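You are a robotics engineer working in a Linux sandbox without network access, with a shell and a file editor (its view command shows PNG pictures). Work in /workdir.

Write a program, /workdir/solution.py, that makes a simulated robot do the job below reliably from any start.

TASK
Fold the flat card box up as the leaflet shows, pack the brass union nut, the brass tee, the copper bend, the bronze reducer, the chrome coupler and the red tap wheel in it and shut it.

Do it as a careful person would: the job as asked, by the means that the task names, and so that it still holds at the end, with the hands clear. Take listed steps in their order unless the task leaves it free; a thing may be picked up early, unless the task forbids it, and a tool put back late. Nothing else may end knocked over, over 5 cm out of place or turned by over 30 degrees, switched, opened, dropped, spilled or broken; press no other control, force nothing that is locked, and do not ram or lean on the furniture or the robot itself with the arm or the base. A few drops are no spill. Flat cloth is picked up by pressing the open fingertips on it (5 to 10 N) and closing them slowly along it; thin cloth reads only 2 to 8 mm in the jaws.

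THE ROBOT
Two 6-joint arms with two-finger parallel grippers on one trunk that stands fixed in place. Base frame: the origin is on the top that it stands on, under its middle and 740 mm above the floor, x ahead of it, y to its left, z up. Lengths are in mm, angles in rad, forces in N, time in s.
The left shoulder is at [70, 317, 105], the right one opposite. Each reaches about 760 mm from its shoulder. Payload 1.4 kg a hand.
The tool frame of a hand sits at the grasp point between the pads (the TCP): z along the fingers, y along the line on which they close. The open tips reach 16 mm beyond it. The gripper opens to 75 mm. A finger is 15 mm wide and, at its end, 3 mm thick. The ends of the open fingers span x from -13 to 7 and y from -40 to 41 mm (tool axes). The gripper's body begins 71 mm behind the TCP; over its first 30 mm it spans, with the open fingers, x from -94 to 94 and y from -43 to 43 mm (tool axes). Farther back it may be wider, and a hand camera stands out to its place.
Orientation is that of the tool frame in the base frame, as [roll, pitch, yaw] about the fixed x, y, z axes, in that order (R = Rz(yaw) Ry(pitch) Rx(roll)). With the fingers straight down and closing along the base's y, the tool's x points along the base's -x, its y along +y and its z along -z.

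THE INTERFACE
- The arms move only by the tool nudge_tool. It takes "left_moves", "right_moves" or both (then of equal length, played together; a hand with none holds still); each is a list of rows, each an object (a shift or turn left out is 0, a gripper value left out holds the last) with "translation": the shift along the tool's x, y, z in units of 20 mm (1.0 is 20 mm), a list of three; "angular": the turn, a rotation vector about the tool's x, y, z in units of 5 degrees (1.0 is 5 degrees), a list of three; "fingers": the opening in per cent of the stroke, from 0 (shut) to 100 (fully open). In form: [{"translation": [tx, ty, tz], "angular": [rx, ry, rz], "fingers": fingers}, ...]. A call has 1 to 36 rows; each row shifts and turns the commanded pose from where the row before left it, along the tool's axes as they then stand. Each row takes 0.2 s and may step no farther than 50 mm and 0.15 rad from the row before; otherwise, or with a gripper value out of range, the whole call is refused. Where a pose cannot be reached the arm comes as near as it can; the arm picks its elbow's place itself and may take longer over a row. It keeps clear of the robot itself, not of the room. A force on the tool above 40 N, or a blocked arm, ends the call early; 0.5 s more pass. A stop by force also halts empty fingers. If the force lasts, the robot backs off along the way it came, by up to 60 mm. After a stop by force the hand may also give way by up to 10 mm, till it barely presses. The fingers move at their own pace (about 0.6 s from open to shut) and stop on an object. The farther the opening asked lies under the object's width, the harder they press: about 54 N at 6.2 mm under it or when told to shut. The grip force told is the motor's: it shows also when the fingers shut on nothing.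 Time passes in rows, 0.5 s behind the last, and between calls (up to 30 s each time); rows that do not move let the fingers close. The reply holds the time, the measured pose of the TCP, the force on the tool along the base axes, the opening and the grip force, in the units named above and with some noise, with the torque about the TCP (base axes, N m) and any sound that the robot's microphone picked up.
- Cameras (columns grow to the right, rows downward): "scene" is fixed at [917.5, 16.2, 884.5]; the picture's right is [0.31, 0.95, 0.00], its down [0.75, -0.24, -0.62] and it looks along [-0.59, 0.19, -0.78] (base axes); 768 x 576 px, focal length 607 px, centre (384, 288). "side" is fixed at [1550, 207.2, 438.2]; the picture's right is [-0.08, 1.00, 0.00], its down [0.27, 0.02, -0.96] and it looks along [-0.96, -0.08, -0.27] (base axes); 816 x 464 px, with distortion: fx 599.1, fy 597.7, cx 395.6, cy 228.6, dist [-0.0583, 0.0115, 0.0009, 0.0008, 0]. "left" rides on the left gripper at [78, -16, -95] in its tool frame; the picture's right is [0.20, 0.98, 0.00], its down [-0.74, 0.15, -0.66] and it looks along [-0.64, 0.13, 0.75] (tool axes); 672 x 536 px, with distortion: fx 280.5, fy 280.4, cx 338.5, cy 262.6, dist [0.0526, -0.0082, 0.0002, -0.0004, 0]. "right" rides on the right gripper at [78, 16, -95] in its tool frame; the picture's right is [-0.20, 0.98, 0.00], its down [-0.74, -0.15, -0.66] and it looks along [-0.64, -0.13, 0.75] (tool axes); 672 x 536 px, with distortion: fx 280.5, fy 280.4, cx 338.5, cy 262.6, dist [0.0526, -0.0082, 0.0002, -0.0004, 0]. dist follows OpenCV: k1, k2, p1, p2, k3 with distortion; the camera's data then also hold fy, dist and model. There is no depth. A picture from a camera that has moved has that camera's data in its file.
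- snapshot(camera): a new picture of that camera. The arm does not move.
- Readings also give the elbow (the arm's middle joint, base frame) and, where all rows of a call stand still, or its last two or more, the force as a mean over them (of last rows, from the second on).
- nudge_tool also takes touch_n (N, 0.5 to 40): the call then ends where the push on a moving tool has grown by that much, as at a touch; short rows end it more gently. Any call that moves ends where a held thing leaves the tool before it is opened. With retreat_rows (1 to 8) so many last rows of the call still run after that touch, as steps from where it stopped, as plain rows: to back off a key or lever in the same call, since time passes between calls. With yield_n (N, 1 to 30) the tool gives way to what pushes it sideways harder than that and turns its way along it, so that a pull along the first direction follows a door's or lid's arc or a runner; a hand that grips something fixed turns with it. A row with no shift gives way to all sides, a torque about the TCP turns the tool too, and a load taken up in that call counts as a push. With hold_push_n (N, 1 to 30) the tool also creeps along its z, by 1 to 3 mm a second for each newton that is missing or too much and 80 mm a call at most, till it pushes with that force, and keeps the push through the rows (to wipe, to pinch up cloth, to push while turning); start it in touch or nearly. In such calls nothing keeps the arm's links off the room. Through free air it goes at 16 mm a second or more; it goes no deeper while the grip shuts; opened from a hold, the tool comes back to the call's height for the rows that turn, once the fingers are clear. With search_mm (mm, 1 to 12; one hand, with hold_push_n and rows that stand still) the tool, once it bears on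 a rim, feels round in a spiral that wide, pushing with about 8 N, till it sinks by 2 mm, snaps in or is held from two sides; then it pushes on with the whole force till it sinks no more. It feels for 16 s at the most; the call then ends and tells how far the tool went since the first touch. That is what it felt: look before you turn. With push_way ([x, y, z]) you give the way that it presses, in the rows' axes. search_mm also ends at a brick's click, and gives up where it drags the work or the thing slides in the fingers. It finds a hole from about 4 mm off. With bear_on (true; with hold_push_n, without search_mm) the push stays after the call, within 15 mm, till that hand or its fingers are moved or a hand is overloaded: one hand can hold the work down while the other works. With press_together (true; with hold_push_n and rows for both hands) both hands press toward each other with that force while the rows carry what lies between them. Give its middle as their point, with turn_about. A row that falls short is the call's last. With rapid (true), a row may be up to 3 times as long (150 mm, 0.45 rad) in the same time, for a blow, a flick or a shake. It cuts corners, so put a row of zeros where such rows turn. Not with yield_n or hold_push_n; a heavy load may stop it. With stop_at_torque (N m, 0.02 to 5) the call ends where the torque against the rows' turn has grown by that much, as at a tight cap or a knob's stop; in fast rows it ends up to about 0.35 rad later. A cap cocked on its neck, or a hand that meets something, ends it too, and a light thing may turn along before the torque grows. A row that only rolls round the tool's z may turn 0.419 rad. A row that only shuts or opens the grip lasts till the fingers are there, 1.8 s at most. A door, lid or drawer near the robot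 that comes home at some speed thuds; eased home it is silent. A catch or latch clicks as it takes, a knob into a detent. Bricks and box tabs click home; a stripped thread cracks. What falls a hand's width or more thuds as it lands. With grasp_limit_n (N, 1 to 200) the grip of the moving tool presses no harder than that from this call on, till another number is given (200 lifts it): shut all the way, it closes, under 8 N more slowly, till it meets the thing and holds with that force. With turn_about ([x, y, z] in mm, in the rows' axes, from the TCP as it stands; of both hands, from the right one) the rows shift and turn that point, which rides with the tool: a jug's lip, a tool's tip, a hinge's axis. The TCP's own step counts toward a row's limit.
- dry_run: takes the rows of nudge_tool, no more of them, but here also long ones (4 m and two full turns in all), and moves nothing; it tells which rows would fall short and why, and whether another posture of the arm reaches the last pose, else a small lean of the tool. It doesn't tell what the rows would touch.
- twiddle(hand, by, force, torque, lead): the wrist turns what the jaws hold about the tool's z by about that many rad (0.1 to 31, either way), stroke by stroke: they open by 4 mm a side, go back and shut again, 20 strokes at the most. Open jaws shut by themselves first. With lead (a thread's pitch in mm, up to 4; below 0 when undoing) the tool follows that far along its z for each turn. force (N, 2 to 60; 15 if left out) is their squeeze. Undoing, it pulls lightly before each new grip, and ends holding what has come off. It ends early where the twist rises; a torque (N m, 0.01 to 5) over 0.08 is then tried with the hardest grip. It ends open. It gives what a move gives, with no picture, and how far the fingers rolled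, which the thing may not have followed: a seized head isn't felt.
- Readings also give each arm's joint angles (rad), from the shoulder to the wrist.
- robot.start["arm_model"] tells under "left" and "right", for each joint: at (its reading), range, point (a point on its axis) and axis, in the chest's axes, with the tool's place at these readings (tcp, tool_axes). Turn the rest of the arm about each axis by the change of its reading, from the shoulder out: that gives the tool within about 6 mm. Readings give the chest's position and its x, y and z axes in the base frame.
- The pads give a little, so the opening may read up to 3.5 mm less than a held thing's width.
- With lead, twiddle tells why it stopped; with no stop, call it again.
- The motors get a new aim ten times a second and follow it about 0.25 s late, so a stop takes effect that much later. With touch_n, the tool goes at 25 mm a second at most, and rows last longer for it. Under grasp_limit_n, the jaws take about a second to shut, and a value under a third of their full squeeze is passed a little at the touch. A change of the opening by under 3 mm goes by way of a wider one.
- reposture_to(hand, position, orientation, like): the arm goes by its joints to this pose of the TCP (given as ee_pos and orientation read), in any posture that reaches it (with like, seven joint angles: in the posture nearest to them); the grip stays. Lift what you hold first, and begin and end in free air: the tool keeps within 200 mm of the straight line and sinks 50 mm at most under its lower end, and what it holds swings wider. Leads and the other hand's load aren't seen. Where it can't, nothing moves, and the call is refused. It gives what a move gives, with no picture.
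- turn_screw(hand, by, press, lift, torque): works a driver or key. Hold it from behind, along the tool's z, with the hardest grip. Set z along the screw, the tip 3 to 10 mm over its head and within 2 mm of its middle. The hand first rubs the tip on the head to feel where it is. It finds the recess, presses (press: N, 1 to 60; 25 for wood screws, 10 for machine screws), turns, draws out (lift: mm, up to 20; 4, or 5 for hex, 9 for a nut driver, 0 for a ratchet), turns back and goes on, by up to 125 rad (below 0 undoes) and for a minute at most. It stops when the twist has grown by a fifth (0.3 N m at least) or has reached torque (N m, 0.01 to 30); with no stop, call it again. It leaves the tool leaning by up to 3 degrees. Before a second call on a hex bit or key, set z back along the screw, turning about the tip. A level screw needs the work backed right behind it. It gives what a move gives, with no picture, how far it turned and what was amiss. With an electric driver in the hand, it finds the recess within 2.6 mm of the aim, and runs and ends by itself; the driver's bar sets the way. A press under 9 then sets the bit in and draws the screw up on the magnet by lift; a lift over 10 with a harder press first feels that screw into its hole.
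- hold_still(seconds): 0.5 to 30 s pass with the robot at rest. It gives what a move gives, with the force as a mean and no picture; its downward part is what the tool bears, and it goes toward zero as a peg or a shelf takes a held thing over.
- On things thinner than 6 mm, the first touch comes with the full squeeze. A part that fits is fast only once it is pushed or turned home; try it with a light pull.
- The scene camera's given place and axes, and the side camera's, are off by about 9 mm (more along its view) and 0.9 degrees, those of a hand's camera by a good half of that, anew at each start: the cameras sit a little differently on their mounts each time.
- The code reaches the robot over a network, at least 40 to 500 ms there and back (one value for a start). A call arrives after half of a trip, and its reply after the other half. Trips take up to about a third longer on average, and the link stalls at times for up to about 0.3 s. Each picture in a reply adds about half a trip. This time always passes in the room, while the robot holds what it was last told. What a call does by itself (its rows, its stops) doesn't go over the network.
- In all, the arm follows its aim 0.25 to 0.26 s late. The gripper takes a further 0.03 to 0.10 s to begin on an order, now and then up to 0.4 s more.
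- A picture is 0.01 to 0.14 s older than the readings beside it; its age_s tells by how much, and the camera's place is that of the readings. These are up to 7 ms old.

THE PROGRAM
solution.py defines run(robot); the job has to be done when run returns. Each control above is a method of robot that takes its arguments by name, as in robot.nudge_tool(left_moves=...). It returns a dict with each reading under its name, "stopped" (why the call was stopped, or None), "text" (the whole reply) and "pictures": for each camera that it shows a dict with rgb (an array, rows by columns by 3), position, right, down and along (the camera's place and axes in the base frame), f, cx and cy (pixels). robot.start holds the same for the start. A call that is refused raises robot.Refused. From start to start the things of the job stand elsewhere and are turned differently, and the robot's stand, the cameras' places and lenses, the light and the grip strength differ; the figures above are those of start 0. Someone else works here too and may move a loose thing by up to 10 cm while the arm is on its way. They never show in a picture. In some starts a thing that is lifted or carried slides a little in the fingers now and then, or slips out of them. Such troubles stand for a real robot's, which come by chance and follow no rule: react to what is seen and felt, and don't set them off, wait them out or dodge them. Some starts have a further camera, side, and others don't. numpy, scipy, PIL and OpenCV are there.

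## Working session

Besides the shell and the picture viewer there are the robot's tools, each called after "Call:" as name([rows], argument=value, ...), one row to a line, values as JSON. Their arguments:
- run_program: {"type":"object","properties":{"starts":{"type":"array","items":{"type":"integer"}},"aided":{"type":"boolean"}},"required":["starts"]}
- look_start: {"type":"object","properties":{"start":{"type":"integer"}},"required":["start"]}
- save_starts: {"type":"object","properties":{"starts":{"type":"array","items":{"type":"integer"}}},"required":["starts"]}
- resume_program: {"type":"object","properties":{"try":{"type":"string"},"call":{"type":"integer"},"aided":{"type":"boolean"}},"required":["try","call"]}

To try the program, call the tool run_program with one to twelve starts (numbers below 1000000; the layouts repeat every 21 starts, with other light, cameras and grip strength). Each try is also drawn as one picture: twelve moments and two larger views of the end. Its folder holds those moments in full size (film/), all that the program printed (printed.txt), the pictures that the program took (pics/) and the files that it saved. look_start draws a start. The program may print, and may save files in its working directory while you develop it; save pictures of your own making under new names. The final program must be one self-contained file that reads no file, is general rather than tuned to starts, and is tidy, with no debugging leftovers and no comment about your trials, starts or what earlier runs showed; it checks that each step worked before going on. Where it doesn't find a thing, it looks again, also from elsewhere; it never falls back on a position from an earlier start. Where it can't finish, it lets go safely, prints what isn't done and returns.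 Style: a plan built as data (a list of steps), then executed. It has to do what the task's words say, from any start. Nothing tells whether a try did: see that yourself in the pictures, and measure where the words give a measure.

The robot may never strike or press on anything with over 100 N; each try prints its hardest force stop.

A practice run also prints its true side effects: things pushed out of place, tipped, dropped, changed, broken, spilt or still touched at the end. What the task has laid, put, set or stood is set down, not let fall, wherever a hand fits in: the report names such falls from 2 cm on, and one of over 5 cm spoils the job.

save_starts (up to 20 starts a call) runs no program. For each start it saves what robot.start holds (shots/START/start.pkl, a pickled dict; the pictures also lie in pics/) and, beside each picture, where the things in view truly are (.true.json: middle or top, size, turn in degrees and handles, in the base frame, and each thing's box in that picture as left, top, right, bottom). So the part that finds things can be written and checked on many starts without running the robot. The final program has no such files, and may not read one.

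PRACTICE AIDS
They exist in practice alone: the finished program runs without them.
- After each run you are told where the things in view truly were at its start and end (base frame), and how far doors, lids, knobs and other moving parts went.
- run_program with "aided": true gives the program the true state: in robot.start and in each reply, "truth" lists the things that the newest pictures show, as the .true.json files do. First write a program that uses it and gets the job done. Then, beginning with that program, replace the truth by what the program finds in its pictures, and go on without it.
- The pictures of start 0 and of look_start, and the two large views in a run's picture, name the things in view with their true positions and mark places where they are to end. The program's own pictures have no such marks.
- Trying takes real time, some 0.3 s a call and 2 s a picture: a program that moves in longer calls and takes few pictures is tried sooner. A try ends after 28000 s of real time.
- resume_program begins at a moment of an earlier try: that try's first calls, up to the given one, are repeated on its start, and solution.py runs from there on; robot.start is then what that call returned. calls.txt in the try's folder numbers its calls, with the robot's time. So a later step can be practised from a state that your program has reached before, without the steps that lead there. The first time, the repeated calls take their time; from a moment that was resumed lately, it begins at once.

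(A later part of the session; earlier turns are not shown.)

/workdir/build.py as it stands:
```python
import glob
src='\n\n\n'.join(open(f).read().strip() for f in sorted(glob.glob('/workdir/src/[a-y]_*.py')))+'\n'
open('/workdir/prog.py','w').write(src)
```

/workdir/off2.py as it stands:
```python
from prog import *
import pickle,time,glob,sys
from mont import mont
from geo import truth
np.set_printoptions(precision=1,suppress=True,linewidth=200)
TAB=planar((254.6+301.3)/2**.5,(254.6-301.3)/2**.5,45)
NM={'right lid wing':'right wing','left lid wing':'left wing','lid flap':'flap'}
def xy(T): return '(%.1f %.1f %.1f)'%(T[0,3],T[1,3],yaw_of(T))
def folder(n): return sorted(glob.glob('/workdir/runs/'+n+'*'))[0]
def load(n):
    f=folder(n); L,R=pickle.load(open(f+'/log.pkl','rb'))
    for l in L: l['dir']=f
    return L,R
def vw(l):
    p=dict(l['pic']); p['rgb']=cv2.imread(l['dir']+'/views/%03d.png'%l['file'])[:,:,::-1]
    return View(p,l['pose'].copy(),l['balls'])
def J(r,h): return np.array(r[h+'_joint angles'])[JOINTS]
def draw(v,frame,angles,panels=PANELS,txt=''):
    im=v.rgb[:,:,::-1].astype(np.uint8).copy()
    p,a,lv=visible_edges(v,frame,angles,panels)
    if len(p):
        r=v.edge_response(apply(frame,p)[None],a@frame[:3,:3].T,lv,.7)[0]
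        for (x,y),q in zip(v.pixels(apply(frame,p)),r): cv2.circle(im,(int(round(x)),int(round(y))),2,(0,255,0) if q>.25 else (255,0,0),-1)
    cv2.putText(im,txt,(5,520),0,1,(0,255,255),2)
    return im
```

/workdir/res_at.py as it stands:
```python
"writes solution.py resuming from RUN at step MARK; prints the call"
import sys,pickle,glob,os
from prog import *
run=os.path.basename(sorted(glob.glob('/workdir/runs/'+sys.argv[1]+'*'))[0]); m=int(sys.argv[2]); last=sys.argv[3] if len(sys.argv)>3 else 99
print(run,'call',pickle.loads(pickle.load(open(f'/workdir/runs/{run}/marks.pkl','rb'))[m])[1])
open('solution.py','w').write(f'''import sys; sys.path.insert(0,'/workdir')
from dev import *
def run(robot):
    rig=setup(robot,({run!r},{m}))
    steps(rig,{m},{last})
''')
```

```bash
cd /workdir; cat src/e_rig.py src/g_look.py
```

```text
# ---------------------------------------------------------------- moving

NO_PUSH = np.zeros(3)
FULL_SQUEEZE = 200
FARTHEST_BACK = -0.6        # a shoulder that leans back more swings the elbow out behind the robot
TRUNK = np.array([(0, 0, 15, 55), (0, 0, 45, 55), (0, 0, 90, 42)] + [(-0.4 * t, 0, 90 + t, 28) for t in range(30, 400, 30)])


def gap(balls, others):
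    return (cdist(balls[:, :3], others[:, :3]) - balls[:, 3:] - others[:, 3]).min()


class Rig:
    """The two arms and what is known of the box. Poses and pushes are given in the box frame."""

    def __init__(self, robot):
        self.robot, self.reply, self.sounds = robot, robot.start, ""
        self.arms = {hand: Arm(hand, robot.start) for hand in HANDS}
        self.scene = camera_pose(robot.start["pictures"]["scene"])
        self.box, self.table, self.angles = np.eye(4), None, {}
        self.sightings, self.placements, self.fittings, self.missed = [], [], {}, []
        self.holder, self.pinching, self.carrying = None, False, False

    def joints(self, hand):
        return np.array(self.reply[hand + "_joint angles"])[JOINTS]

    def width(self, hand):
        return self.reply[hand + "_gripper_width"]

    def at(self, hand):
        return inv(self.box) @ self.arms[hand].tip(self.joints(hand))

    def aim(self, hand):
        return inv(self.box) @ self.arms[hand].tip(self.arms[hand].goal)

    def balls(self, hand):
        return self.arms[hand].balls(self.joints(hand), self.width(hand))

    def call(self, tool, **arguments):
        reply = getattr(self.robot, tool)(**arguments)
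        self.sounds += " ".join(re.findall(r"heard:.*", reply["text"]))
        if tool != "snapshot":
            self.reply = reply
        return reply

    def wait(self, seconds):
        self.call("hold_still", seconds=seconds)

    def view(self, camera):
        picture = self.call("snapshot", camera=camera)["pictures"][camera]
        balls = np.vstack([TRUNK] + [self.balls(hand)[:-1 if hand == camera else None] for hand in HANDS])
        if camera == "scene":
            return View(picture, self.scene, balls)
        arm = self.arms[camera]
        creep = inv(reading(self.reply, camera) @ TIP @ arm.mount) @ camera_pose(picture)
        return View(picture, arm.tip(self.joints(camera)) @ arm.true_mount() @ creep, balls)

    def resync(self):
        """After a stop the commanded poses are not known; command each arm to where it is."""
        for hand, arm in self.arms.items():
            arm.told = reading(self.reply, hand)
            with suppress(self.robot.Refused):
                self.call("reposture_to", hand=hand, position=self.reply[hand + "_ee_pos"],
                          orientation=self.reply[hand + "_orientation"], like=self.reply[hand + "_joint angles"])

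    def play(self, paths, widths, squeeze=None):
        """Run lists of (joints, push) together; a width is an opening or a pair (from, to)."""
        count, done = max(map(len, paths.values()), default=0), 0
        for hand in paths:
            self.arms[hand].mind(self.joints(hand))
        while done < count:
            moves = {"grasp_limit_n": squeeze} if squeeze else {}
            for hand, path in paths.items():
                moves[hand + "_moves"] = rows = []
                for i in range(done, min(done + 36, count)):
                    rows.append(self.arms[hand].row(*path[min(i, len(path) - 1)]))
                    if hand in widths:
                        rows[-1]["fingers"] = float(np.interp(i + 1, [0, count], np.resize(widths[hand], 2))) / 0.75
            try:
                text, stop = itemgetter("text", "stopped")(self.call("nudge_tool", **moves))
            except self.robot.Refused as refusal:
                text = stop = str(refusal)
            if not stop and "out of reach" not in text:
                done += 36
                continue
            self.resync()
            if "left the tool" not in text or self.carrying:
                for hand, arm in self.arms.items():
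                    arm.goal, arm.push = self.joints(hand), NO_PUSH
                raise Failed(stop or "an arm could not reach its pose")
            self.play({hand: [(arm.goal, arm.push)] * 3 for hand, arm in self.arms.items() if hand not in paths}, {})
            row = re.search(r"row (\d+)", text)
            done += (int(row[1]) if row else len(rows)) - 1
            count = max(count, done + 3)

    def move(self, step=30, angle=0.1, grip=None, squeeze=None, **ways):
        """Move hands together in straight lines, each through a list of poses or (pose, push)."""
        lines = {}
        for hand, way in ways.items():
            way = [p if isinstance(p, tuple) else (p, NO_PUSH) for p in (way if isinstance(way, list) else [way])]
            lines[hand] = [(self.box @ self.aim(hand), self.arms[hand].push)]
            lines[hand] += [(self.box @ T, self.box[:3, :3] @ push) for T, push in way]
        paths = {hand: [] for hand in ways}
        for k in range(1, max(map(len, lines.values()))):
            legs = {hand: (line[min(k, len(line)) - 1], line[min(k, len(line) - 1)]) for hand, line in lines.items()}
            n = max(math.ceil(strides(A, B, step, angle) + norm(g - f) / 3 - 1e-6) for (A, f), (B, g) in legs.values())
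            for hand, ((A, f), (B, g)) in legs.items():
                for t in np.linspace(0, 1, max(n, 1) + 1)[1:]:
                    paths[hand].append((self.arms[hand].solve(blend(A, B, t))[0], f + (g - f) * t))
        self.play(paths, grip or {}, squeeze)

    def follow(self, hand, stages, step, most):
        """Move through (pose, push) stages, and make up with so many newtons at most for what the hand lags."""
        arm, R, extra = self.arms[hand], self.box[:3, :3], np.zeros(3)
        for T, push in stages:
            self.move(step=step, **{hand: (T, push + extra)})
            lag = (T - self.at(hand))[:3, 3]
            if norm(lag) > 22:
                raise Failed(f"the {hand} hand is stuck")
            extra = extra + 0.7 * arm.force_for(arm.goal, R @ lag) @ R
            extra *= most / max(norm(extra), most)

    def grip(self, hand, width):
        self.play({hand: [(self.arms[hand].goal, self.arms[hand].push)]}, {hand: width})

    def robot_gap(self, hand, balls):
        """The least room between an arm's balls and the trunk, the other arm or its own upper arm."""
        own = np.vstack([[*self.arms[hand].foot + 40 * UP, 45], balls[:9] + [0, 0, 0, 5]])
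        return min(gap(balls, TRUNK), gap(balls, self.balls(OTHER[hand])) - 15, gap(balls[19:], own))

    def crowding(self, hand, path, width):
        """How much a path of the joints crowds the robot, the box and the table; 0 if it is clear."""
        card = np.pad(apply(self.box, card_points(self.angles)), [(0, 0), (0, 1)])
        total = 0
        for q in path:
            balls = self.arms[hand].balls(q, width)
            gaps = [self.robot_gap(hand, balls), gap(balls, card)]
            if self.table is not None:
                _, inland, height = apply(inv(self.table), balls[19:, :3]).T
                gaps.append((np.hypot(np.minimum(inland, 0), np.maximum(height, 0)) - balls[19:, 3]).min() - 10)
            gaps.append(20 + 250 * (q[1] - FARTHEST_BACK))
            total += sum(max(20 - room, 0) ** 2 for room in gaps)
        return total

    def travel(self, hand, goal, width):
        """Swing a hand by its joints to a pose, by the way that keeps clearest of everything."""
        arm = self.arms[hand]
        start, end = arm.tip(arm.goal), self.box @ goal
        routes = [[]] + [[shift(z=up) @ start, shift(z=max(start[2, 3] + up - end[2, 3], 30)) @ end] for up in (40, 90)]
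        routes += [[shift(z=up) @ start] for up in (40, 90)] + [[shift(z=up) @ end] for up in (50, 110)]
        routes += [[start @ shift(z=-50), end @ shift(z=-50)]]
        routes += [[pose([*start[:2, 3], high], start[:3, :3]), pose([*end[:2, 3], high], end[:3, :3])]
                   for high in (130, 180)]
        best = None
        for route in routes:
            path = [arm.goal]
            for T in route + [end]:
                path += arm.swing(path[-1], arm.solve(T)[0])
            crowding = self.crowding(hand, path[1:-1], max(width, self.width(hand)) if len(path) < 6 else width)
            if best is None or crowding + 15 * len(path) < best[0]:
                best = crowding + 15 * len(path), path
            if crowding < 20:
                break
        self.play({hand: [(q, NO_PUSH) for q in best[1][1:]]}, {hand: width})

    def lift_off(self, hand, height=60):
        """Ease a hand's push and take it straight up."""
        self.move(**{hand: [self.aim(hand), shift(z=height) @ self.aim(hand)]})
# ---------------------------------------------------------------- keeping track of the box

PINCH = pose([-20, -65.8, 12], upright(0))
WALLS = ("floor", "left side", "right side", "front wall", "left back ear", "right back ear")
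LOOKOUTS = {
    "left flank": ("right", pose([-150, 0, 95], upright(0, 15))),
    "left corner": ("right", pose([-160, -90, 85], upright(25, 15))),
    "right flank": ("left", pose([150, 0, 95], upright(-175, 15))),
    "right corner": ("left", pose([170, 110, 110], upright(-130, 15))),
    "by the lid": ("left", pose([190, 190, 150], upright(-165, 25))),
}


def firm_panels(angles):
    """The panels whose places are sure: those that still lie flat, and the walls once they are locked."""
    locked = angles.get("inner wall", 0) > 80
    return [name for name, T in panel_poses(angles).items() if np.allclose(T, np.eye(4)) or locked and name in WALLS]


def locate(rig, views):
    """Correct the box frame by these views; where it does not fit well, the box is searched for farther off."""
    firm = firm_panels(rig.angles)
    frame, quality = find_box(views, rig.box, rig.angles, 6, 2, firm)
    if quality < 0.35:
        moved, better = find_box(views, rig.box, rig.angles, 40 if rig.holder else 112, 20, firm)
        if better > quality + 0.08:
            frame, quality = moved, better
    if quality > 0.15:
        rig.box = frame
    if rig.pinching:
        jaws = rig.at("right")
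        rig.box = rig.box @ planar(*jaws[:2, 3], wrap(yaw_of(jaws), 180)) @ shift(-jaws[0, 3], -PINCH[1, 3])
    return quality > 0.15


def keep_track(rig, cameras):
    """Correct the box frame by these cameras where they are; if they do not show the box, search for it."""
    if not locate(rig, [rig.view(camera) for camera in cameras]):
        search_from_afar(rig)


def look_from(rig, place):
    """A view by a camera where it is, or from a lookout if there is room for the hand."""
    if place in LOOKOUTS:
        place, goal = LOOKOUTS[place]
        if rig.crowding(place, [rig.arms[place].solve(rig.box @ goal)[0]], rig.width(place)) < 100:
            rig.travel(place, goal, rig.width(place))
    return rig.view(place)


def creases_stand(rig, rounds, creases):
    """Whether each crease, given as (least, usual, most) angle, shows within its bounds.

    Each round adds the views from one or more places, till they show that it is so.
    """
    rig.angles.update({name: usual for name, (_, usual, _) in creases.items()})
    views = []
    for places in rounds:
        views += [look_from(rig, place) for place in places.split(", ")]
        good = locate(rig, views)
        for name, (least, usual, most) in creases.items():
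            angle, quality = find_angle(views, rig.box, rig.angles, name, usual)
            if quality > 0.2:
                rig.angles[name] = angle
            good &= quality > 0.2 and least <= angle <= most
        if good:
            return True
    return False
```

```bash
cd /workdir; cat src/f_blank.py src/h_walls.py
```

```text
# ---------------------------------------------------------------- finding and placing the blank

# Ways to look at the blank: height of the tips; heading and way of leaning, from the arm's own bearing; lean.
FIRST_LOOKS = [(140, 0, 0, 15), (110, 5, -60, 20), (50, 10, 0, 5), (110, 40, 40, 22)]
CLOSER_LOOKS = [(120, 0, 0, 15), (80, 0, 65, 30), (80, 0, -65, 30), (80, 0, 0, 35), (80, -65, 0, 12), (80, 65, 0, 12)]
AT_EDGE = planar(-55, 29, 0)
PARKING = {"left": (20, 330), "right": (-25, 330)}


def looking_at(target, R, height):
    """The pose of a hand, turned by R, in which its camera shows the target clear of the fingers."""
    eye, ray = R @ [78, 0, -111], R @ [-sin(24), 0, cos(24)]
    return pose(target - eye - ray * (target[2] - height - eye[2]) / ray[2], R)


def bearing_from(rig, hand, point):
    """The compass direction, in the box frame, in which an arm reaches for that point."""
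    return bearing(point - apply(inv(rig.box), rig.arms[hand].foot))


def park(rig, hand, width=75):
    way, radius = PARKING[hand]
    place = rig.arms[hand].foot + radius * compass(way) + 170 * UP
    rig.travel(hand, inv(rig.box) @ pose(place, upright(way, 15)), width)


def search_from_afar(rig):
    """Find the box anywhere in the scene camera's picture."""
    view = rig.view("scene")
    between = (rig.arms["left"].foot + rig.arms["right"].foot) / 2 + [180, 60, 0]
    frame, quality = search_box(view, between, rig.angles)
    if quality < 0.15:
        raise Failed("the box is not to be seen")
    rig.box = frame
    return view


def take_sightings(rig, looks):
    """Look at the flat blank with both hands, and correct the arms' models and the box frame by it."""
    seen, target = [], np.array([0, 10, 0])
    for hand in HANDS:
        way = bearing_from(rig, hand, target)
        for height, heading, toward, lean in looks:
            goal = looking_at(target, leaning(way + heading, way + toward, lean), height)
            if rig.crowding(hand, [rig.arms[hand].solve(rig.box @ goal)[0]], 75) > 100:
                continue
            rig.travel(hand, goal, 75)
            rig.wait(0.5)
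            view = rig.view(hand)
            seen.append(Sighting(hand, rig.joints(hand), view, find_camera(view, rig.box), len(rig.placements)))
        park(rig, hand)
    if any(sum(s.hand == hand and s.camera is not None for s in seen) < 2 for hand in HANDS):
        raise Failed("the hands' cameras do not show the blank")
    errors, frames, misses = fit_arms(rig.arms, rig.sightings + seen, rig.placements + [rig.box])
    if max(misses) > 3.5:
        raise Failed("the looks at the blank disagree")
    for hand in HANDS:
        rig.arms[hand].errors = errors[hand]
    rig.sightings, rig.placements, rig.box = rig.sightings + seen, frames, frames[-1]
    views = []
    for s in rig.sightings:
        if s.placement == 0 and s.camera is not None:
            s.view.pose = frames[0] @ s.camera
            views.append(s.view)
    rig.table = find_table(views, frames[0][:3, 3], rig.arms["left"].foot)


def find_blank(rig):
    for hand in HANDS:
        start = rig.aim(hand)
        rig.move(**{hand: shift(z=max(185 - start[2, 3], 0)) @ start})
    search_from_afar(rig)
    for hand in HANDS:
        park(rig, hand)
    view = search_from_afar(rig)
    camera = find_camera(view, rig.box)
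    take_sightings(rig, FIRST_LOOKS)
    if camera is not None:
        rig.scene = rig.box @ camera


def slide(rig, goal):
    """Press two shut hands on the card and draw it toward a frame, as far as the table bears them."""
    move = inv(rig.box) @ goal

    def spot(hand, place, share=0):
        point = apply(blend(np.eye(4), move, share), [*place, CARD])
        return pose(point, upright(bearing_from(rig, hand, point), 4))

    def borne(hand, place):
        """The largest share of the move that leaves a hand over the table; the card lags behind the hands."""
        return max((share for share in np.arange(0.05, 1.3, 0.05)
                    if (inv(rig.table) @ rig.box @ spot(hand, place, share))[1, 3] > 15), default=0)

    def merit(place):
        arm = rig.arms["right"]
        room = rig.robot_gap("right", arm.balls(arm.solve(rig.box @ spot("right", place))[0], 0))
        return min(room, 14) + 10 * borne("right", place)

    flat = not rig.angles
    places = {"left": (118, 50) if flat else (70, 200)}
    rig.travel("left", shift(z=35) @ spot("left", places["left"]), 0)
    places["right"] = max([(-118, 50), (-118, 15), (-118, -20), (-115, -55)], key=merit) if flat else (-30, 10)
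    rig.travel("right", shift(z=35) @ spot("right", places["right"]), 0)
    share = min(borne(*item) for item in places.items())
    starts, ends = ({hand: spot(hand, places[hand], t) for hand in HANDS} for t in (0, share))
    press = -4 * UP
    pulls = {hand: press + 1.8 * unit((ends[hand] - starts[hand])[:3, 3]) for hand in HANDS}
    rig.move(step=15, **{h: [shift(z=3) @ starts[h], (starts[h], press)] for h in HANDS})
    rig.move(step=12, **{h: [(starts[h], pulls[h]), (ends[h], pulls[h])] for h in HANDS})
    rig.move(step=15, **{h: [ends[h], shift(z=85) @ ends[h]] for h in HANDS})
    rig.box = rig.box @ blend(np.eye(4), move, 0.7 * share)


def at_edge(rig, slack=1.0):
    miss = inv(rig.table @ AT_EDGE) @ rig.box
    return abs(miss[0, 3]) < 12 * slack and abs(miss[1, 3]) < 5 * slack and abs(yaw_of(miss)) < 2.5 * slack


def bring_to_edge(rig):
    """Slide the blank till its front hangs over the table's edge, where fingers get under it."""
    for _ in range(7):
        if at_edge(rig):
            return
        slide(rig, rig.table @ AT_EDGE)
        rig.box, quality = find_box([rig.view(hand) for hand in HANDS], rig.box, rig.angles, 56, 12)
        if quality < 0.25:
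            for hand in HANDS:
                park(rig, hand)
            search_from_afar(rig)
    raise Failed("the blank does not come to the table's edge")


def measure_arms(rig):
    for hand in HANDS:
        park(rig, hand)
    take_sightings(rig, CLOSER_LOOKS)
# ---------------------------------------------------------------- folding the walls

SIGN = {"left": -1, "right": 1}
FRONT_HINGE = np.array([0, -69.2, CARD / 2])


def rays(way, angle):
    """For a panel that lay flat toward way and is raised by angle: the way out along it, and its inner normal."""
    return cos(angle) * compass(way) + sin(angle) * UP, cos(angle) * UP - sin(angle) * compass(way)


def let_go_of_card(rig):
    if rig.pinching:
        rig.move(grip={"right": 32}, right=pose([*rig.at("right")[:2, 3], PINCH[2, 3]], PINCH[:3, :3]))
    if rig.holder:
        rig.lift_off(rig.holder, 70)
    rig.holder, rig.pinching = None, False


def hold_down(rig, hand, place, R, force):
    """Press shut fingers on the card at the table's edge, so that the other hand can work on it."""
    spot = pose([*place, CARD], R)
    if rig.holder == hand:
        way = [rig.aim(hand), shift(z=12) @ rig.aim(hand), shift(z=12) @ spot]
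    else:
        if rig.holder:
            other = rig.holder
            let_go_of_card(rig)
            rig.travel(other, LOOKOUTS[OTHER[other] + " flank"][1], 0)
        rig.travel(hand, shift(z=65) @ spot, 0)
        if not locate(rig, [rig.view(h) for h in HANDS]) or not at_edge(rig, 2.5):
            bring_to_edge(rig)
            rig.travel(hand, shift(z=65) @ spot, 0)
        way = [shift(z=3) @ spot]
    rig.move(**{hand: way + [(spot, -force * UP)]})
    rig.holder = hand


def raise_side(rig, side):
    """Get a finger under the overhanging end of a side and fold it well past upright, since it springs back."""
    s, hand, way, opening = SIGN[side], OTHER[side], 90 - 90 * SIGN[side], 38

    def stage(angle):
        slant = np.clip(angle, 45, 85)
        (out, normal), (shaft, across) = rays(way, angle), rays(way, slant)
        tip = np.array([s * 96.5, np.interp(angle, [20, 90], [-58, -45]), CARD / 2])
        tip += 45 * out - 22 * shaft if angle <= 45 else np.interp(angle, [45, 90, 135], [23, 27, 32]) * out
        tip -= np.interp(angle, [90, 135], [1.5, 3]) * normal
        push = normal * np.interp(angle, [0, 5, 10, 20, 45, 80, 95, 135], [0, 2, 3.5, 4, 4, 5, 6.5, 7.5])
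        push -= out * np.interp(angle, [0, 5, 10, 20, 30, 45, 90, 135], [0, 3, 5, 4, 2.5, 0, 0, -3])
        R = leaning(-90, way + 180, 90 - slant) @ turn("y", -22 if s > 0 else -5)
        return pose(tip + across * opening / 2, R), push

    hold_down(rig, side, (-15 * s, 10), leaning(-80, 0, 33) if s > 0 else leaning(-90, -140, 33), 24)
    first = max(rig.angles.get(side + " side", 0) - 15, 0)
    start = stage(first)[0]
    entry = start @ shift(z=-45) if first else shift(x=30 * s) @ start
    rig.travel(hand, shift(20 * s, -5, 55) @ entry, opening)
    rig.move(step=15, **{hand: [entry, start]})
    rig.move(step=7, **{hand: [start] + [stage(a) for a in (3, 5, 8, *range(10, 46, 5)) if a > first]})
    rig.follow(hand, [stage(a) for a in (45, 65, 85, 105, 120, 132, 141, 141) if a > first], 10, 4)
    rig.wait(1.5)
    rig.move(step=12, **{hand: [stage(a)[0] for a in (115, 95, 80)] + [stage(80)[0] @ shift(z=-45)]})


def fold_ear(rig, side, end):
    """Sweep an ear of a raised side inward with shut fingers; end is -1 at the front and 1 at the back."""
    s, hand = SIGN[side], OTHER[side]

    def stage(angle, height=None):
        R, radius, stand_off, low = leaning(90 * end, 0, np.interp(angle, [30, 90], [27, 8])), 35, 7, 16
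        force = np.interp(angle, [-20, 0, 20, 90, 150, 170], [0, 2, 1.5, 1, 1.5, 2.5])
        if s > 0:
            pitch = np.interp(angle, [90, 160], [38, 15]) if end > 0 else 20
            R = leaning(-90, 180, np.interp(angle, [40, 110], [30, 0])) @ turn("y", -pitch)
            radius = 37 if end > 0 else np.interp(angle, [40, 110], [44, 38])
            stand_off = np.interp(angle, [40, 90, 130], [7, 10 if end > 0 else 13, 8.5])
            low = 16 if end > 0 else np.interp(angle, [40, 90], [16, 22])
        out, normal = np.array([[-sin(angle), cos(angle), 0], [-cos(angle), -sin(angle), 0]]) * [s, end, 1]
        hinge = np.array([s * np.interp(angle, [0, 90, 150], [96, 99, 102]), 65.8 * end, height or low])
        return pose(hinge + radius * out - stand_off * normal, R), force * normal

    if rig.holder != side or rig.aim(side)[1, 3] > 12 or abs(rig.aim(side)[0, 3] + 15) < 8:
        hold_down(rig, side, *(((-45, 0), leaning(-80, 0, 30)) if s > 0 else ((10, 10), leaning(-90, -140, 30))), 19)
    first = max(rig.angles.get(f"{side} {'back' if end > 0 else 'front'} ear", 0) - 40, -40)
    rig.travel(hand, stage(first, 75)[0], 0)
    rig.move(step=25, **{hand: stage(first)[0]})
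    last = 160 + 20 * end
    rig.follow(hand, [stage(a) for a in (*range(-20, last + 1, 20), last) if a > first], 10, 3)
    rig.wait(1)
    back = [stage(135), stage(110), stage(100, 70)] if end > 0 else [stage(105), stage(95, 70)]
    rig.move(step=15, **{hand: [T for T, _ in back]})


def straighten_side(rig, side):
    """Push a side back up that has leant outward while its ears were folded."""
    s, hand = SIGN[side], OTHER[side]
    R = leaning(-90, 180, 6) @ turn("y", -20) if s > 0 else leaning(-90, 0, 8)
    rig.travel(hand, pose([135 * s, 0, 70], R), 0)
    rig.move(step=20, **{hand: [pose([x * s, 0, z], R) for x, z in ((135, 25), (105, 25), (135, 70))]})


def raise_front(rig):
    """Get shut fingers under the overhanging front panels and swing them up about the floor's crease."""
    def stage(angle):
        (out, normal), (shaft, across) = rays(-90, angle), rays(-90, np.interp(angle, [40, 90], [40, 80]))
        tip = FRONT_HINGE + [-10, 0, 0] + (93 * out - 22 * shaft if angle <= 40 else 71 * out) - 1.5 * normal - 4 * across
        push = normal * np.interp(angle, [0, 5, 15, 25, 90], [0, 2, 3.5, 2.5, 3.5])
        push -= out * np.interp(angle, [0, 5, 15, 30, 40], [0, 2, 3, 1, 0])
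        return pose(tip, pointing([np.interp(angle, [40, 90], [0.55, 0.15]), 0, 0] - shaft, across)), push

    hold_down(rig, "left", (5, 22), leaning(-150, -90, 38), 24)
    start = stage(0)[0]
    rig.travel("right", pose([-170, -120, 110], leaning(-60, 30, 20)), 0)
    rig.travel("right", shift(0, -45, 40) @ start, 0)
    rig.move(step=18, right=[shift(y=-40) @ start, start])
    rig.move(step=9, right=[stage(a) for a in (3, 5, 8, *range(10, 40, 5), *range(40, 91, 10))])
    rig.wait(1)
    rig.move(step=20, right=[stage(70)[0], shift(0, -45, 10) @ stage(45)[0]])


def hold_back_wall(rig):
    if rig.holder != "left" or rig.aim("left")[1, 3] < 80:
        hold_down(rig, "left", (0, 95), leaning(-125, -90, 35), 20)


def crease_wall_top(rig):
    """Slip the jaws over the raised panels down to the wall's top crease, and roll them to break it."""
    def stage(wall, slant, force=0, back=None):
        (out, normal), (shaft, across) = rays(-90, wall), rays(-90, slant)
        tip = FRONT_HINGE + [-30, 0, 0] + 43 * out + (1.5 * normal - 3 * across if back is None else back * shaft)
        return pose(tip, leaning(0, 90, 90 - slant) @ turn("y", -np.interp(slant, [45, 100], [25, 0]))), -force * normal

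    hold_back_wall(rig)
    wall = rig.angles["front wall"]
    slant = wall + rig.angles.get("wall top", 0)
    rig.travel("right", shift(z=-12) @ stage(wall, slant, back=80)[0], 50)
    rig.move(step=15, right=[stage(wall, slant, back=70), stage(wall, slant, back=0)])
    rig.grip("right", 6)
    for stages in ([(45, 65, 4), (35, 85, 6)], [(28, 110, 6), (26, 130, 6)]):
        rig.move(step=6, angle=0.06, right=[stage(*s) for s in stages])
        rig.wait(1.5)
    rig.move(step=10, right=[stage(35, 115, 2), stage(45, 105)])
    rig.move(step=15, grip={"right": 42}, right=stage(45, 105, back=60))


def astride_front(opening, height, force=0, lean=0):
    """The outer finger lies against the upright front wall with its tip at that height, the other is inside."""
    R = leaning(0, 90, lean)
    return pose([-10, -70.7, height] + R[:, 1] * opening / 2, R), np.array([0, 1.0, -force])


def fold_inner_wall(rig):
    """Roll the inner wall over the ears with one finger, press it down and pinch it to the front wall."""
    opening, R = 44, leaning(0, 90, 15)

    def stage(slant, wall, force):
        out, normal = rays(-90, slant)
        tip = FRONT_HINGE + [-10, 0, 0] + 45.1 * rays(-90, wall)[0] + 41.7 * out - 1.5 * normal
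        return pose(tip - R[:, 1] * (opening / 2 + 3), R), force * normal

    hold_back_wall(rig)
    way = [stage(*s) for s in ((95, 42, 0), (115, 58, 1.4), (138, 70, 2.2), (156, 78, 3), (170, 84, 5))]
    rig.travel("right", shift(0, -25, 50) @ way[0][0], opening)
    rig.move(right=shift(y=-25) @ way[0][0])
    rig.move(step=6, right=way + [astride_front(opening, 35, 11, 12)])
    for force in (18, 21, 24, 26):
        # The wall drags the ears inward, where they prop it up; they spring back when it is eased.
        rig.move(step=3, grip={"right": opening}, right=astride_front(opening, 41, 2, 18))
        rig.wait(1)
        rig.move(step=6, right=astride_front(opening, 35, 10, 15))
        rig.move(step=3, grip={"right": 8}, squeeze=14, right=astride_front(opening - 6, 31, force, 15))
        rig.wait(1.5)
        if rig.at("right")[2, 3] < 25:
            break
    else:
        raise Failed("the inner wall does not give way")
    rig.move(step=5, right=astride_front(26, 8, 10, 15))
    for _ in range(3):
        opening = rig.width("right") + 6
        rig.move(angle=0.08, grip={"right": opening}, squeeze=FULL_SQUEEZE, right=astride_front(opening - 2, 6, 5))
        rig.move(step=4, grip={"right": 8}, right=astride_front(16, 5, 8, 5))
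        rig.wait(1)
        if rig.width("right") < 13:
            break


def inner_wall_down(rig):
    if rig.at("right")[2, 3] > 18 or not 7 < rig.width("right") < 13:
        return False
    rig.angles.update({"front wall": 89, "wall top": 80, "inner wall": 98, "left side": 88, "right side": 88,
                       "left front ear": 90, "right front ear": 90})
    return True


def seat_tabs(rig):
    """Drag the pinched inner wall down till its tabs catch in the slots, then press them home from above."""
    hold_back_wall(rig)
    if rig.at("right")[2, 3] > 30:
        rig.travel("right", astride_front(10, 68)[0], 34)
    for _ in range(2):
        if not tabs_clicked(rig):
            rig.grip("right", 18)
            rig.move(step=10, right=astride_front(11, 22))
            rig.grip("right", 8)
            rig.move(right=astride_front(10, 17, 26))
            rig.wait(1.5)
            rig.move(grip={"right": 9.5}, right=astride_front(10, 12, 12))
            rig.move(right=astride_front(10, 9))
    rig.grip("right", 30)
    rig.move(step=20, right=astride_front(11, 68))
    on_top = pose([-10, -61.5, 48], upright(-90, 5))
    rig.move(angle=0.14, right=shift(z=20) @ on_top)
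    rig.move(step=6, right=[shift(z=3) @ on_top, (on_top, -20 * UP)])
    rig.wait(0.5)
    rig.move(right=[on_top, shift(z=20) @ on_top])


def tabs_clicked(rig):
    return rig.sounds.count("click") >= 2


def front_locked(rig):
    return creases_stand(rig, ["left corner", "left flank", "scene"], {"front wall": (80, 89, 100)}) and tabs_clicked(rig)
```

```bash
cd /workdir; cat src/i_lid.py; python3 build.py; python3 res_at.py 065 22 29; cat f5.py; cat show.py; cat ed.py
```

```text
# ---------------------------------------------------------------- creasing the lid

# Places of the box in the table frame, where the arms have room for the work and the tray is not in the way.
SQUARE = planar(-60, 56, 0)
FOR_LEFT_WING = planar(-55, 45, -42)
FOR_SHUTTING = planar(-68, 118, -45)


def pinch_box(rig):
    """Take the locked front wall in the right hand."""
    if rig.pinching:
        return
    let_go_of_card(rig)
    for _ in range(3):
        above = rig.box @ shift(z=58) @ PINCH
        rig.travel("right", shift(z=58) @ PINCH, 36)
        if not locate(rig, [look_from(rig, "right corner"), rig.view("right")]):
            search_from_afar(rig)
        elif strides(above, rig.box @ shift(z=58) @ PINCH, 25, 0.2) < 1:
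            break
    rig.move(step=15, right=[shift(z=55) @ PINCH, PINCH])
    rig.grip("right", 4)
    if not 6.5 < rig.width("right") < 12:
        raise Failed("the front wall is not between the jaws")
    rig.holder, rig.pinching = "right", True
    locate(rig, [])


def place_box(rig, place):
    """Slide the box by its front wall to a place in the table frame."""
    pinch_box(rig)
    for _ in range(3):
        move = inv(rig.box) @ rig.table @ place
        if strides(np.eye(4), move, 10, 0.07) < 1:
            return
        swept = np.vstack([apply(rig.box @ blend(np.eye(4), move, t), card_points(rig.angles)) for t in (0.3, 0.6, 1)])
        if gap(rig.balls("left"), np.pad(swept, [(0, 0), (0, 1)])) < 25:
            park(rig, "left", 62)
        before, goal = rig.at("right"), move @ grasp_on_box(rig)
        rig.move(step=14, angle=0.08, right=[(goal, -UP), (goal, -5 * UP)])
        moved = rig.at("right") @ inv(before)
        rig.box = rig.box @ planar(*moved[:2, 3], yaw_of(moved))
        locate(rig, [rig.view(hand) for hand in HANDS])
    raise Failed("the box does not slide to its place")


def grasp_on_box(rig):
    """The pose of the pinching hand, wherever along the wall it has come to be."""
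    return pose([rig.at("right")[0, 3], *PINCH[1:3, 3]], PINCH[:3, :3])


def edgewise(point, way, flip):
    """The pose in which the jaws pinch the flat blank at that point, the fingers pointing toward way."""
    return pose([*point, CARD / 2], pointing(compass(way), flip * compass(way - 90)))


def lift_lid(rig, edge, top):
    """Tip the box so that a finger gets under that point of the lid's edge, then swing the lid up by it."""
    opening = 70

    def lid(angle):
        return panel_poses({"back wall": angle})["lid"]

    def tipped(angle):
        return about([0, -70.7, 0], turn("x", angle))

    R = (lid(55) @ edgewise(edge, -110, 1))[:3, :3]

    def stage(angle, force=0, tip=0):
        T = tipped(tip) @ lid(angle)
        inward = R[:, 2] if angle < 55 else -T[:3, 1]
        return pose(apply(T, [*edge, 0]) + 27 * inward + lid(55)[:3, 2] * opening / 2, R), force * T[:3, 2]

    place_box(rig, SQUARE)
    start, grasp, bracing = stage(0, tip=15)[0], grasp_on_box(rig), np.array([0, 2.5, -5])
    rig.travel("left", shift(0, 30, 40) @ start @ shift(z=-30), opening)
    rig.move(step=10, angle=0.06, right=tipped(15) @ grasp)
    rig.move(step=15, left=[shift(0, 30, 20) @ start @ shift(z=-30), shift(0, 8, -6) @ start])
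    rig.move(step=8, angle=0.06, right=[(tipped(7.5) @ grasp, bracing), (grasp, bracing)],
             left=[stage(14, 2, 7.5), stage(28, 2.3)])
    rig.move(step=15, left=[stage(angle, 2.3) for angle in (40, 55, 70, top - 10, top)])
    rig.wait(1.5)
    rig.move(step=20, left=[stage(top - 14, 1), stage(56), stage(0.38 * top), stage(0.38 * top)[0] @ shift(z=-55)],
             right=[(grasp, bracing), (grasp, -5 * UP)])


def roll_tab(rig, name, grasp, lead, lowered, top, rest):
    """Pinch a wing or the flap of the raised lid and roll it over; the lid is led down to make room."""
    raised = rig.angles["back wall"]

    def stage(angle, wall=None):
        wall = np.interp(angle, [lead, 100], [raised, lowered]) if wall is None else wall
        return panel_poses({"back wall": wall, name: angle})[name] @ grasp

    first = max(lead, rig.angles.get(name, 0))
    rig.travel("left", stage(first, raised) @ shift(z=-48), 62)
    rig.move(step=15, left=stage(first, raised))
    rig.grip("left", 0)
    if rig.width("left") < 0.8:
        raise Failed(f"the {name} is not between the jaws")
    rig.move(angle=0.11, left=[stage(angle) for angle in np.linspace(first, top, 10)])
    rig.wait(2.5)
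    rig.move(angle=0.14, left=[stage(angle) for angle in np.linspace(top, rest, 5)])
    rig.grip("left", 26)
    rig.move(left=stage(rest) @ shift(z=-52))


def crease_wing(rig, side):
    s = SIGN[side]
    place_box(rig, SQUARE if s > 0 else FOR_LEFT_WING)
    roll_tab(rig, side + " wing", edgewise((108 * s, 205), -90 - 40 * s, s), 10 if s > 0 else 18, 32, 140, 80)


def crease_flap(rig):
    place_box(rig, SQUARE)
    roll_tab(rig, "flap", edgewise((32, 257), -121, 1), 17, 12, 110, 60)


def press_wing(rig, side):
    """Stand one finger on the lid and draw the wing nearly flat with the other, so that it stays upright."""
    way = 90 - 90 * SIGN[side]

    def astride(opening, height=4.2, force=0):
        inner_tip = np.array([42 * SIGN[side], 185, height])
        return pose(inner_tip + rays(way, 20)[0] * opening / 2, leaning(-90, way, 20)), -force * UP

    place_box(rig, SQUARE)
    rig.travel("left", astride(75, 105)[0], 75)
    rig.move(step=15, left=[astride(75, 15), astride(75), astride(75, force=15)])
    rig.move(step=3.5, grip={"left": (75, 17)}, left=astride(17, force=17))
    rig.wait(1.5)
    rig.move(step=5, grip={"left": (17, 65)}, left=astride(65, force=10))
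    rig.move(left=[astride(65), astride(65, 105)])
065_start12 call 356
from showt import *
ims=[]
for a in sys.argv[1:]:
    run,k=a.split(':'); l=load(run)[0][int(k)]; v=vw(l); im=v.rgb[:,:,::-1].astype(np.uint8).copy(); C=table_of(l)@inv(TAB); P=[]
    for n in FITTINGS:
        if n in l['truth']:
            p=apply(C,l['truth'][n]['centre']); P.append(p); cv2.circle(im,tuple(v.pixels(p).astype(int)),3,(0,255,0),-1)
    c=P[0] if not (0) else 0; ax=[np.arange(-135,135,PIXEL)]*2; sp=grid(*ax,[12.5])+[*c[:2],0]
    seen=v.shows(sp).reshape(180,180); rgb=sample(v.rgb,v.pixels(sp).reshape(180,180,2))
    g=lambda h:cv2.cvtColor(np.uint8(looks_like(rgb,seen,h)*200+55*~seen),cv2.COLOR_GRAY2BGR)
    t=np.vstack([np.hstack([rgb[...,::-1].astype(np.uint8),g(None),g((.7,1.05))]),np.hstack([g(BRASS),g((.33,.42)),g((.45,.6))])])
    ims+=[cv2.putText(im,a,(5,520),0,1,(0,255,255),2),t]
mont(ims,4 if len(ims)>4 else 2,'v/a.png',490 if len(ims)>4 else 700)
from off2 import *
L,R=load(sys.argv[1]); ims=[]
for k in sys.argv[3:]:
    l=L[int(k)]; nxt=L[min(int(k)+1,len(L)-1)]
    ims.append(draw(vw(l),l['box'],l['angles'],txt=k) if sys.argv[2][0]=='d' else cv2.putText(vw(l).rgb[:,:,::-1].astype(np.uint8).copy(),k,(5,520),0,1,(0,255,255),2))
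mont(ims,int(sys.argv[2][1]),'v/a.png',int(sys.argv[2][2:]))
def sub(f,*pairs):
    s=open('/workdir/src/'+f).read()
    for a,b in zip(pairs[::2],pairs[1::2]):
        assert s.count(a)==1,(f,a,s.count(a)); s=s.replace(a,b)
    open('/workdir/src/'+f,'w').write(s)
def between(f,a,b,new):
    s=open('/workdir/src/'+f).read(); i=s.index(a); j=s.index(b,i) if b else len(s)
    open('/workdir/src/'+f,'w').write(s[:i]+new+s[j:])
```

Call:
resume_program(try="065_start12", call=356, aided=true)

```text
start 12: the program ran to its end; ended at 834 s after 97 calls; force stops 0; side effects: none; picture: runs/068_start12/film.png
truly, at the start (base frame, mm): flat card box middle [245.0, 79.0, 2.0], turned 12.0 degrees; brass union nut middle [471.0, 332.0, 12.0], turned -20.0 degrees; flat card box inside top [245.0, 81.0, 3.0], turned 12.0 degrees; brass tee middle [529.0, 310.0, 14.0], turned -20.0 degrees; copper bend middle [596.0, 287.0, 13.0], turned -20.0 degrees; bronze reducer middle [495.0, 398.0, 14.0], turned -20.0 degrees; chrome coupler middle [554.0, 377.0, 14.0], turned -20.0 degrees; red tap wheel middle [612.0, 356.0, 13.0], turned -20.0 degrees; pink t-shirt middle [312.0, 496.0, 31.0], its own corners (two of the hem, then the upper outer ends) [[379.0, 426.0, 2.0], [313.0, 468.0, 1.0], [385.0, 569.0, 1.0], [317.0, 393.0, 3.0]], the middle of its top edge [300.0, 590.0, 2.0], 18% lying open; flat card box inner wall middle [276.0, -61.0, 2.0], turned to 0.0 degrees (shut 90.0, open 0.0); flat card box wall top middle [271.0, -36.0, 2.0], turned to -0.0 degrees (shut 90.0, open 0.0); flat card box lid flap middle [190.0, 333.0, 2.0], turned to 0.0 degrees (shut 90.0, open 0.0); flat card box right front ear middle [382.0, 12.0, 2.0], turned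 to -0.0 degrees (shut 90.0, open 0.0); flat card box front wall middle [265.0, -11.0, 2.0], turned to -0.0 degrees (shut 90.0, open 0.0); flat card box left front ear middle [149.0, -39.0, 2.0], turned to -0.0 degrees (shut 90.0, open 0.0); flat card box right lid wing middle [313.0, 279.0, 2.0], turned to 0.0 degrees (shut 90.0, open 0.0)
truly, at the end (base frame, mm): flat card box middle [315.0, -42.0, 2.0], turned 45.0 degrees; brass union nut middle [256.0, -58.0, 11.0], turned -104.0 degrees; flat card box inside top [314.0, -40.0, 3.0], turned 45.0 degrees; brass tee middle [289.0, -16.0, 13.0], turned -50.0 degrees; copper bend middle [327.0, 14.0, 12.0], turned -47.0 degrees; bronze reducer middle [284.0, -90.0, 13.0], turned -107.0 degrees; chrome coupler middle [323.0, -41.0, 13.0], turned -39.0 degrees; red tap wheel middle [317.0, -64.0, 21.0], turned -56.0 degrees; flat card box wall top middle [362.0, -88.0, 47.0], turned to 88.6 degrees (shut 90.0, open 0.0); flat card box left front ear middle [313.0, -136.0, 24.0], turned to 89.6 degrees (shut 90.0, open 0.0); flat card box front wall middle [364.0, -91.0, 24.0], turned to 89.3 degrees (shut 90.0, open 0.0); flat card box inner wall middle [359.0, -86.0, 25.0], turned to 90.5 degrees (shut 90.0, open 0.0); flat card box left back ear middle [221.0, -48.0, 24.0], turned to 98.5 degrees (shut 90.0, open 0.0); flat card box back wall middle [251.0, 22.0, 10.0], turned to 21.1 degrees (shut 90.0, open 0.0); flat card box right back ear middle [322.0, 53.0, 24.0], turned to 98.3 degrees (shut 90.0, open 0.0); flat card box left side middle [246.0, -110.0, 24.0], turned to 89.2 degrees (shut 90.0, open 0.0)
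truly, parts that move: flat card box inner wall turns from 90 (shut) to 0 (open) degrees: 0 at the start, 0 to 91 on the way, 90.5 at the end; flat card box wall top turns from 90 (shut) to 0 (open) degrees: -0 at the start, -0 to 89.7 on the way, 88.6 at the end; flat card box lid flap turns from 90 (shut) to 0 (open) degrees: 0 at the start, 0 to 51.5 on the way, 51.5 at the end; flat card box right front ear turns from 90 (shut) to 0 (open) degrees: -0 at the start, -0 to 89.6 on the way, 89.6 at the end; flat card box front wall turns from 90 (shut) to 0 (open) degrees: -0 at the start, -0 to 90 on the way, 89.3 at the end; flat card box left front ear turns from 90 (shut) to 0 (open) degrees: -0 at the start, -0 to 89.6 on the way, 89.6 at the end; flat card box right lid wing turns from 90 (shut) to 0 (open) degrees: 0 at the start, 0 to 96 on the way, 95.9 at the end; flat card box left side turns from 90 (shut) to 0 (open) degrees: 89.2 at the start, 89.2 to 89.2 on the way, 89.2 at the end
0) q0.25 0.1s
     find_box (-59.1 49.7 -1.3) q0.25 0.1s
     find_fittings nut 0.51 e(-2 -0), tee 0.64 e(-1 2 1), bend 0.60 e(0 2 -5), reducer 0.64 e(-3 -4) 0.5s
STEP 26 pack the chrome coupler call 420 t 782 real 111
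     grasp_for chrome coupler way 90 w22 head -65 pitch 15 at [468.2 125.3] 0.0s
   view 21 l true (-60.9 49.6 -0.0) lfe
     find_fittings coupler 0.73 e(11 3 -2), wheel 0.69 e(1 3) 0.6s
     grasp_for chrome coupler way 90 w22 head -65 pitch 15 at [461.9 117.4] 0.0s
   view 22 l true (-60.9 49.6 -0.0) rs=
   view 23 s true (-60.9 49.6 -0.0) rs=
     find_box (-61.1 52.1 0.1) q0.39 0.1s
   view 24 l true (-60.9 49.6 -0.0) wt=
     find_box (-61.1 51.6 -0.5) q0.36 0.1s
   view 25 l true (-61.6 48.9 -0.0) lbe
     find_box (-62.1 51.6 -0.5) q0.27 0.1s
     find_box (-62.1 51.6 -0.5) q0.27 0.1s
     find_fittings nut 0.48 e(-1 -1), tee 0.61 e(-0 -0 -2), bend 0.57 e(-1 -0 -5), reducer 0.62 e(-1 -4), coupler 0.82 e(6 2 178) 0.5s
STEP 27 pack the red tap wheel call 435 t 804 real 135
     grasp_for red tap wheel way 120 w38 head -35 pitch 25 at [488.6  62.8] 0.9s
   view 26 l true (-61.6 48.9 -0.0) lfe
     find_fittings coupler 0.59 e(11 415 107), wheel 0.76 e(4 5) 0.5s
     grasp_for red tap wheel way 120 w38 head -35 pitch 25 at [491.2  60.7] 1.0s
   view 27 l true (-61.6 48.9 -0.0) rs=
   view 28 s true (-61.6 48.9 -0.0) rs=
     find_box (-61.6 51.1 -0.5) q0.36 0.1s
   view 29 l true (-61.6 48.9 -0.0) wt=
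     find_box (-63.6 51.6 -0.5) q0.34 0.1s
     find_box (-63.7 51.8 -0.5) q0.34 0.1s
   view 30 l true (-61.6 48.9 -0.0) wt=
     find_box (-63.6 49.6 -1.4) q0.26 0.1s
     find_box (-63.3 50.3 -1.0) q0.26 0.1s
     find_fittings nut 0.52 e(-0 -2), tee 0.63 e(-1 -1 -2), bend 0.59 e(-1 -1 -5), reducer 0.62 e(-2 -5), coupler 0.86 e(5 -0 173), wheel 0.46 e(6 -1) 0.5s
STEP 28 shut the lid call 450 t 829 real 165
  !! 451 right hand out of reach, approached as far as the arm can: row 9 (row 9: the arm would meet the other arm; short by 28.0 mm and 0.087 rad)
Traceback (most recent call last):
  File "/workdir/prog.py", line 881, in travel
    self.play({hand: [(q, NO_PUSH) for q in best[1][1:]]}, {hand: width})
    ~~~~~~~~~^^^^^^^^^^^^^^^^^^^^^^^^^^^^^^^^^^^^^^^^^^^^^^^^^^^^^^^^^^^^
  File "/workdir/dev.py", line 36, in play
    try: _play(rig,paths,widths,*a)
         ~~~~~^^^^^^^^^^^^^^^^^^^^^
  File "/workdir/prog.py", line 807, in play
    raise Failed(stop or "an arm could not reach its pose")
prog.Failed: an arm could not reach its pose
```

```bash
cd /workdir; grep -v "^   view\|find_box" runs/068_start12/printed.txt | cut -c1-220; python3 show.py 068 n4480 5 10 15 20 25 26 29 30
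```

```text
STEP 22 pack the brass union nut call 356 t 688 real 0
     find_fittings nut 0.94 e(-1 -0), tee 0.86 e(-1 -2 -1), bend 0.91 e(0 -0 -1), reducer 0.82 e(0 0), coupler 0.91 e(-7 -2 -175), wheel 0.88 e(-1 -2) 0.9s
     grasp_for brass union nut way 75 w34 head -15 pitch 15 at [370.8 150.8] 0.1s
     find_fittings nut 0.66 e(-5 3), tee 0.62 e(-2 5 -1), bend 0.66 e(-3 6 -7), reducer 0.81 e(-3 8), coupler 0.59 e(7 14 161) 0.5s
     grasp_for brass union nut way 75 w34 head -15 pitch 15 at [372.3 155.3] 0.1s
     find_fittings nut 0.51 e(-2 -0) 0.5s
STEP 23 pack the brass tee call 375 t 715 real 34
     grasp_for brass tee way 90 w31 head -66 pitch 15 at [402.4  99.1] 0.0s
     find_fittings tee 0.70 e(1 3 -2), bend 0.55 e(-2 3 -1), reducer 0.63 e(-1 2), coupler 0.69 e(9 8 160), wheel 0.58 e(-1 5) 0.5s
     grasp_for brass tee way 90 w31 head -66 pitch 15 at [401.3  90.4] 0.0s
     find_fittings nut 0.55 e(-2 -0), tee 0.61 e(-1 3 2) 0.4s
STEP 24 pack the copper bend call 390 t 737 real 59
     grasp_for copper bend way 90 w36 head -66 pitch 20 at [430.4  35.8] 0.1s
     find_fittings bend 0.59 e(3 4 -1), coupler 0.60 e(30 -105 -2), wheel 0.72 e(3 6) 0.5s
     grasp_for copper bend way 90 w36 head -66 pitch 20 at [429.5  30.4] 0.1s
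     find_fittings nut 0.54 e(-0 -2), tee 0.62 e(-3 0 2), bend 0.60 e(0 -0 -4) 0.5s
STEP 25 pack the bronze reducer call 405 t 760 real 85
     grasp_for bronze reducer way 135 w31 head -21 pitch 15 at [437.  180.4] 0.1s
     find_fittings reducer 0.66 e(-2 4), coupler 0.68 e(10 10 -2), wheel 0.56 e(-2 5) 0.6s
     grasp_for bronze reducer way 135 w31 head -21 pitch 15 at [432.8 178.6] 0.1s
     find_fittings nut 0.51 e(-2 -0), tee 0.64 e(-1 2 1), bend 0.60 e(0 2 -5), reducer 0.64 e(-3 -4) 0.5s
STEP 26 pack the chrome coupler call 420 t 782 real 111
     grasp_for chrome coupler way 90 w22 head -65 pitch 15 at [468.2 125.3] 0.0s
     find_fittings coupler 0.73 e(11 3 -2), wheel 0.69 e(1 3) 0.6s
     grasp_for chrome coupler way 90 w22 head -65 pitch 15 at [461.9 117.4] 0.0s
     find_fittings nut 0.48 e(-1 -1), tee 0.61 e(-0 -0 -2), bend 0.57 e(-1 -0 -5), reducer 0.62 e(-1 -4), coupler 0.82 e(6 2 178) 0.5s
STEP 27 pack the red tap wheel call 435 t 804 real 135
     grasp_for red tap wheel way 120 w38 head -35 pitch 25 at [488.6  62.8] 0.9s
     find_fittings coupler 0.59 e(11 415 107), wheel 0.76 e(4 5) 0.5s
     grasp_for red tap wheel way 120 w38 head -35 pitch 25 at [491.2  60.7] 1.0s
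     find_fittings nut 0.52 e(-0 -2), tee 0.63 e(-1 -1 -2), bend 0.59 e(-1 -1 -5), reducer 0.62 e(-2 -5), coupler 0.86 e(5 -0 173), wheel 0.46 e(6 -1) 0.5s
STEP 28 shut the lid call 450 t 829 real 165
  !! 451 right hand out of reach, approached as far as the arm can: row 9 (row 9: the arm would meet the other arm; short by 28.0 mm and 0.087 rad)
Traceback (most recent call last):
  File "/workdir/prog.py", line 881, in travel
    self.play({hand: [(q, NO_PUSH) for q in best[1][1:]]}, {hand: width})
    ~~~~~~~~~^^^^^^^^^^^^^^^^^^^^^^^^^^^^^^^^^^^^^^^^^^^^^^^^^^^^^^^^^^^^
  File "/workdir/dev.py", line 36, in play
    try: _play(rig,paths,widths,*a)
         ~~~~~^^^^^^^^^^^^^^^^^^^^^
  File "/workdir/prog.py", line 807, in play
    raise Failed(stop or "an arm could not reach its pose")
prog.Failed: an arm could not reach its pose
```

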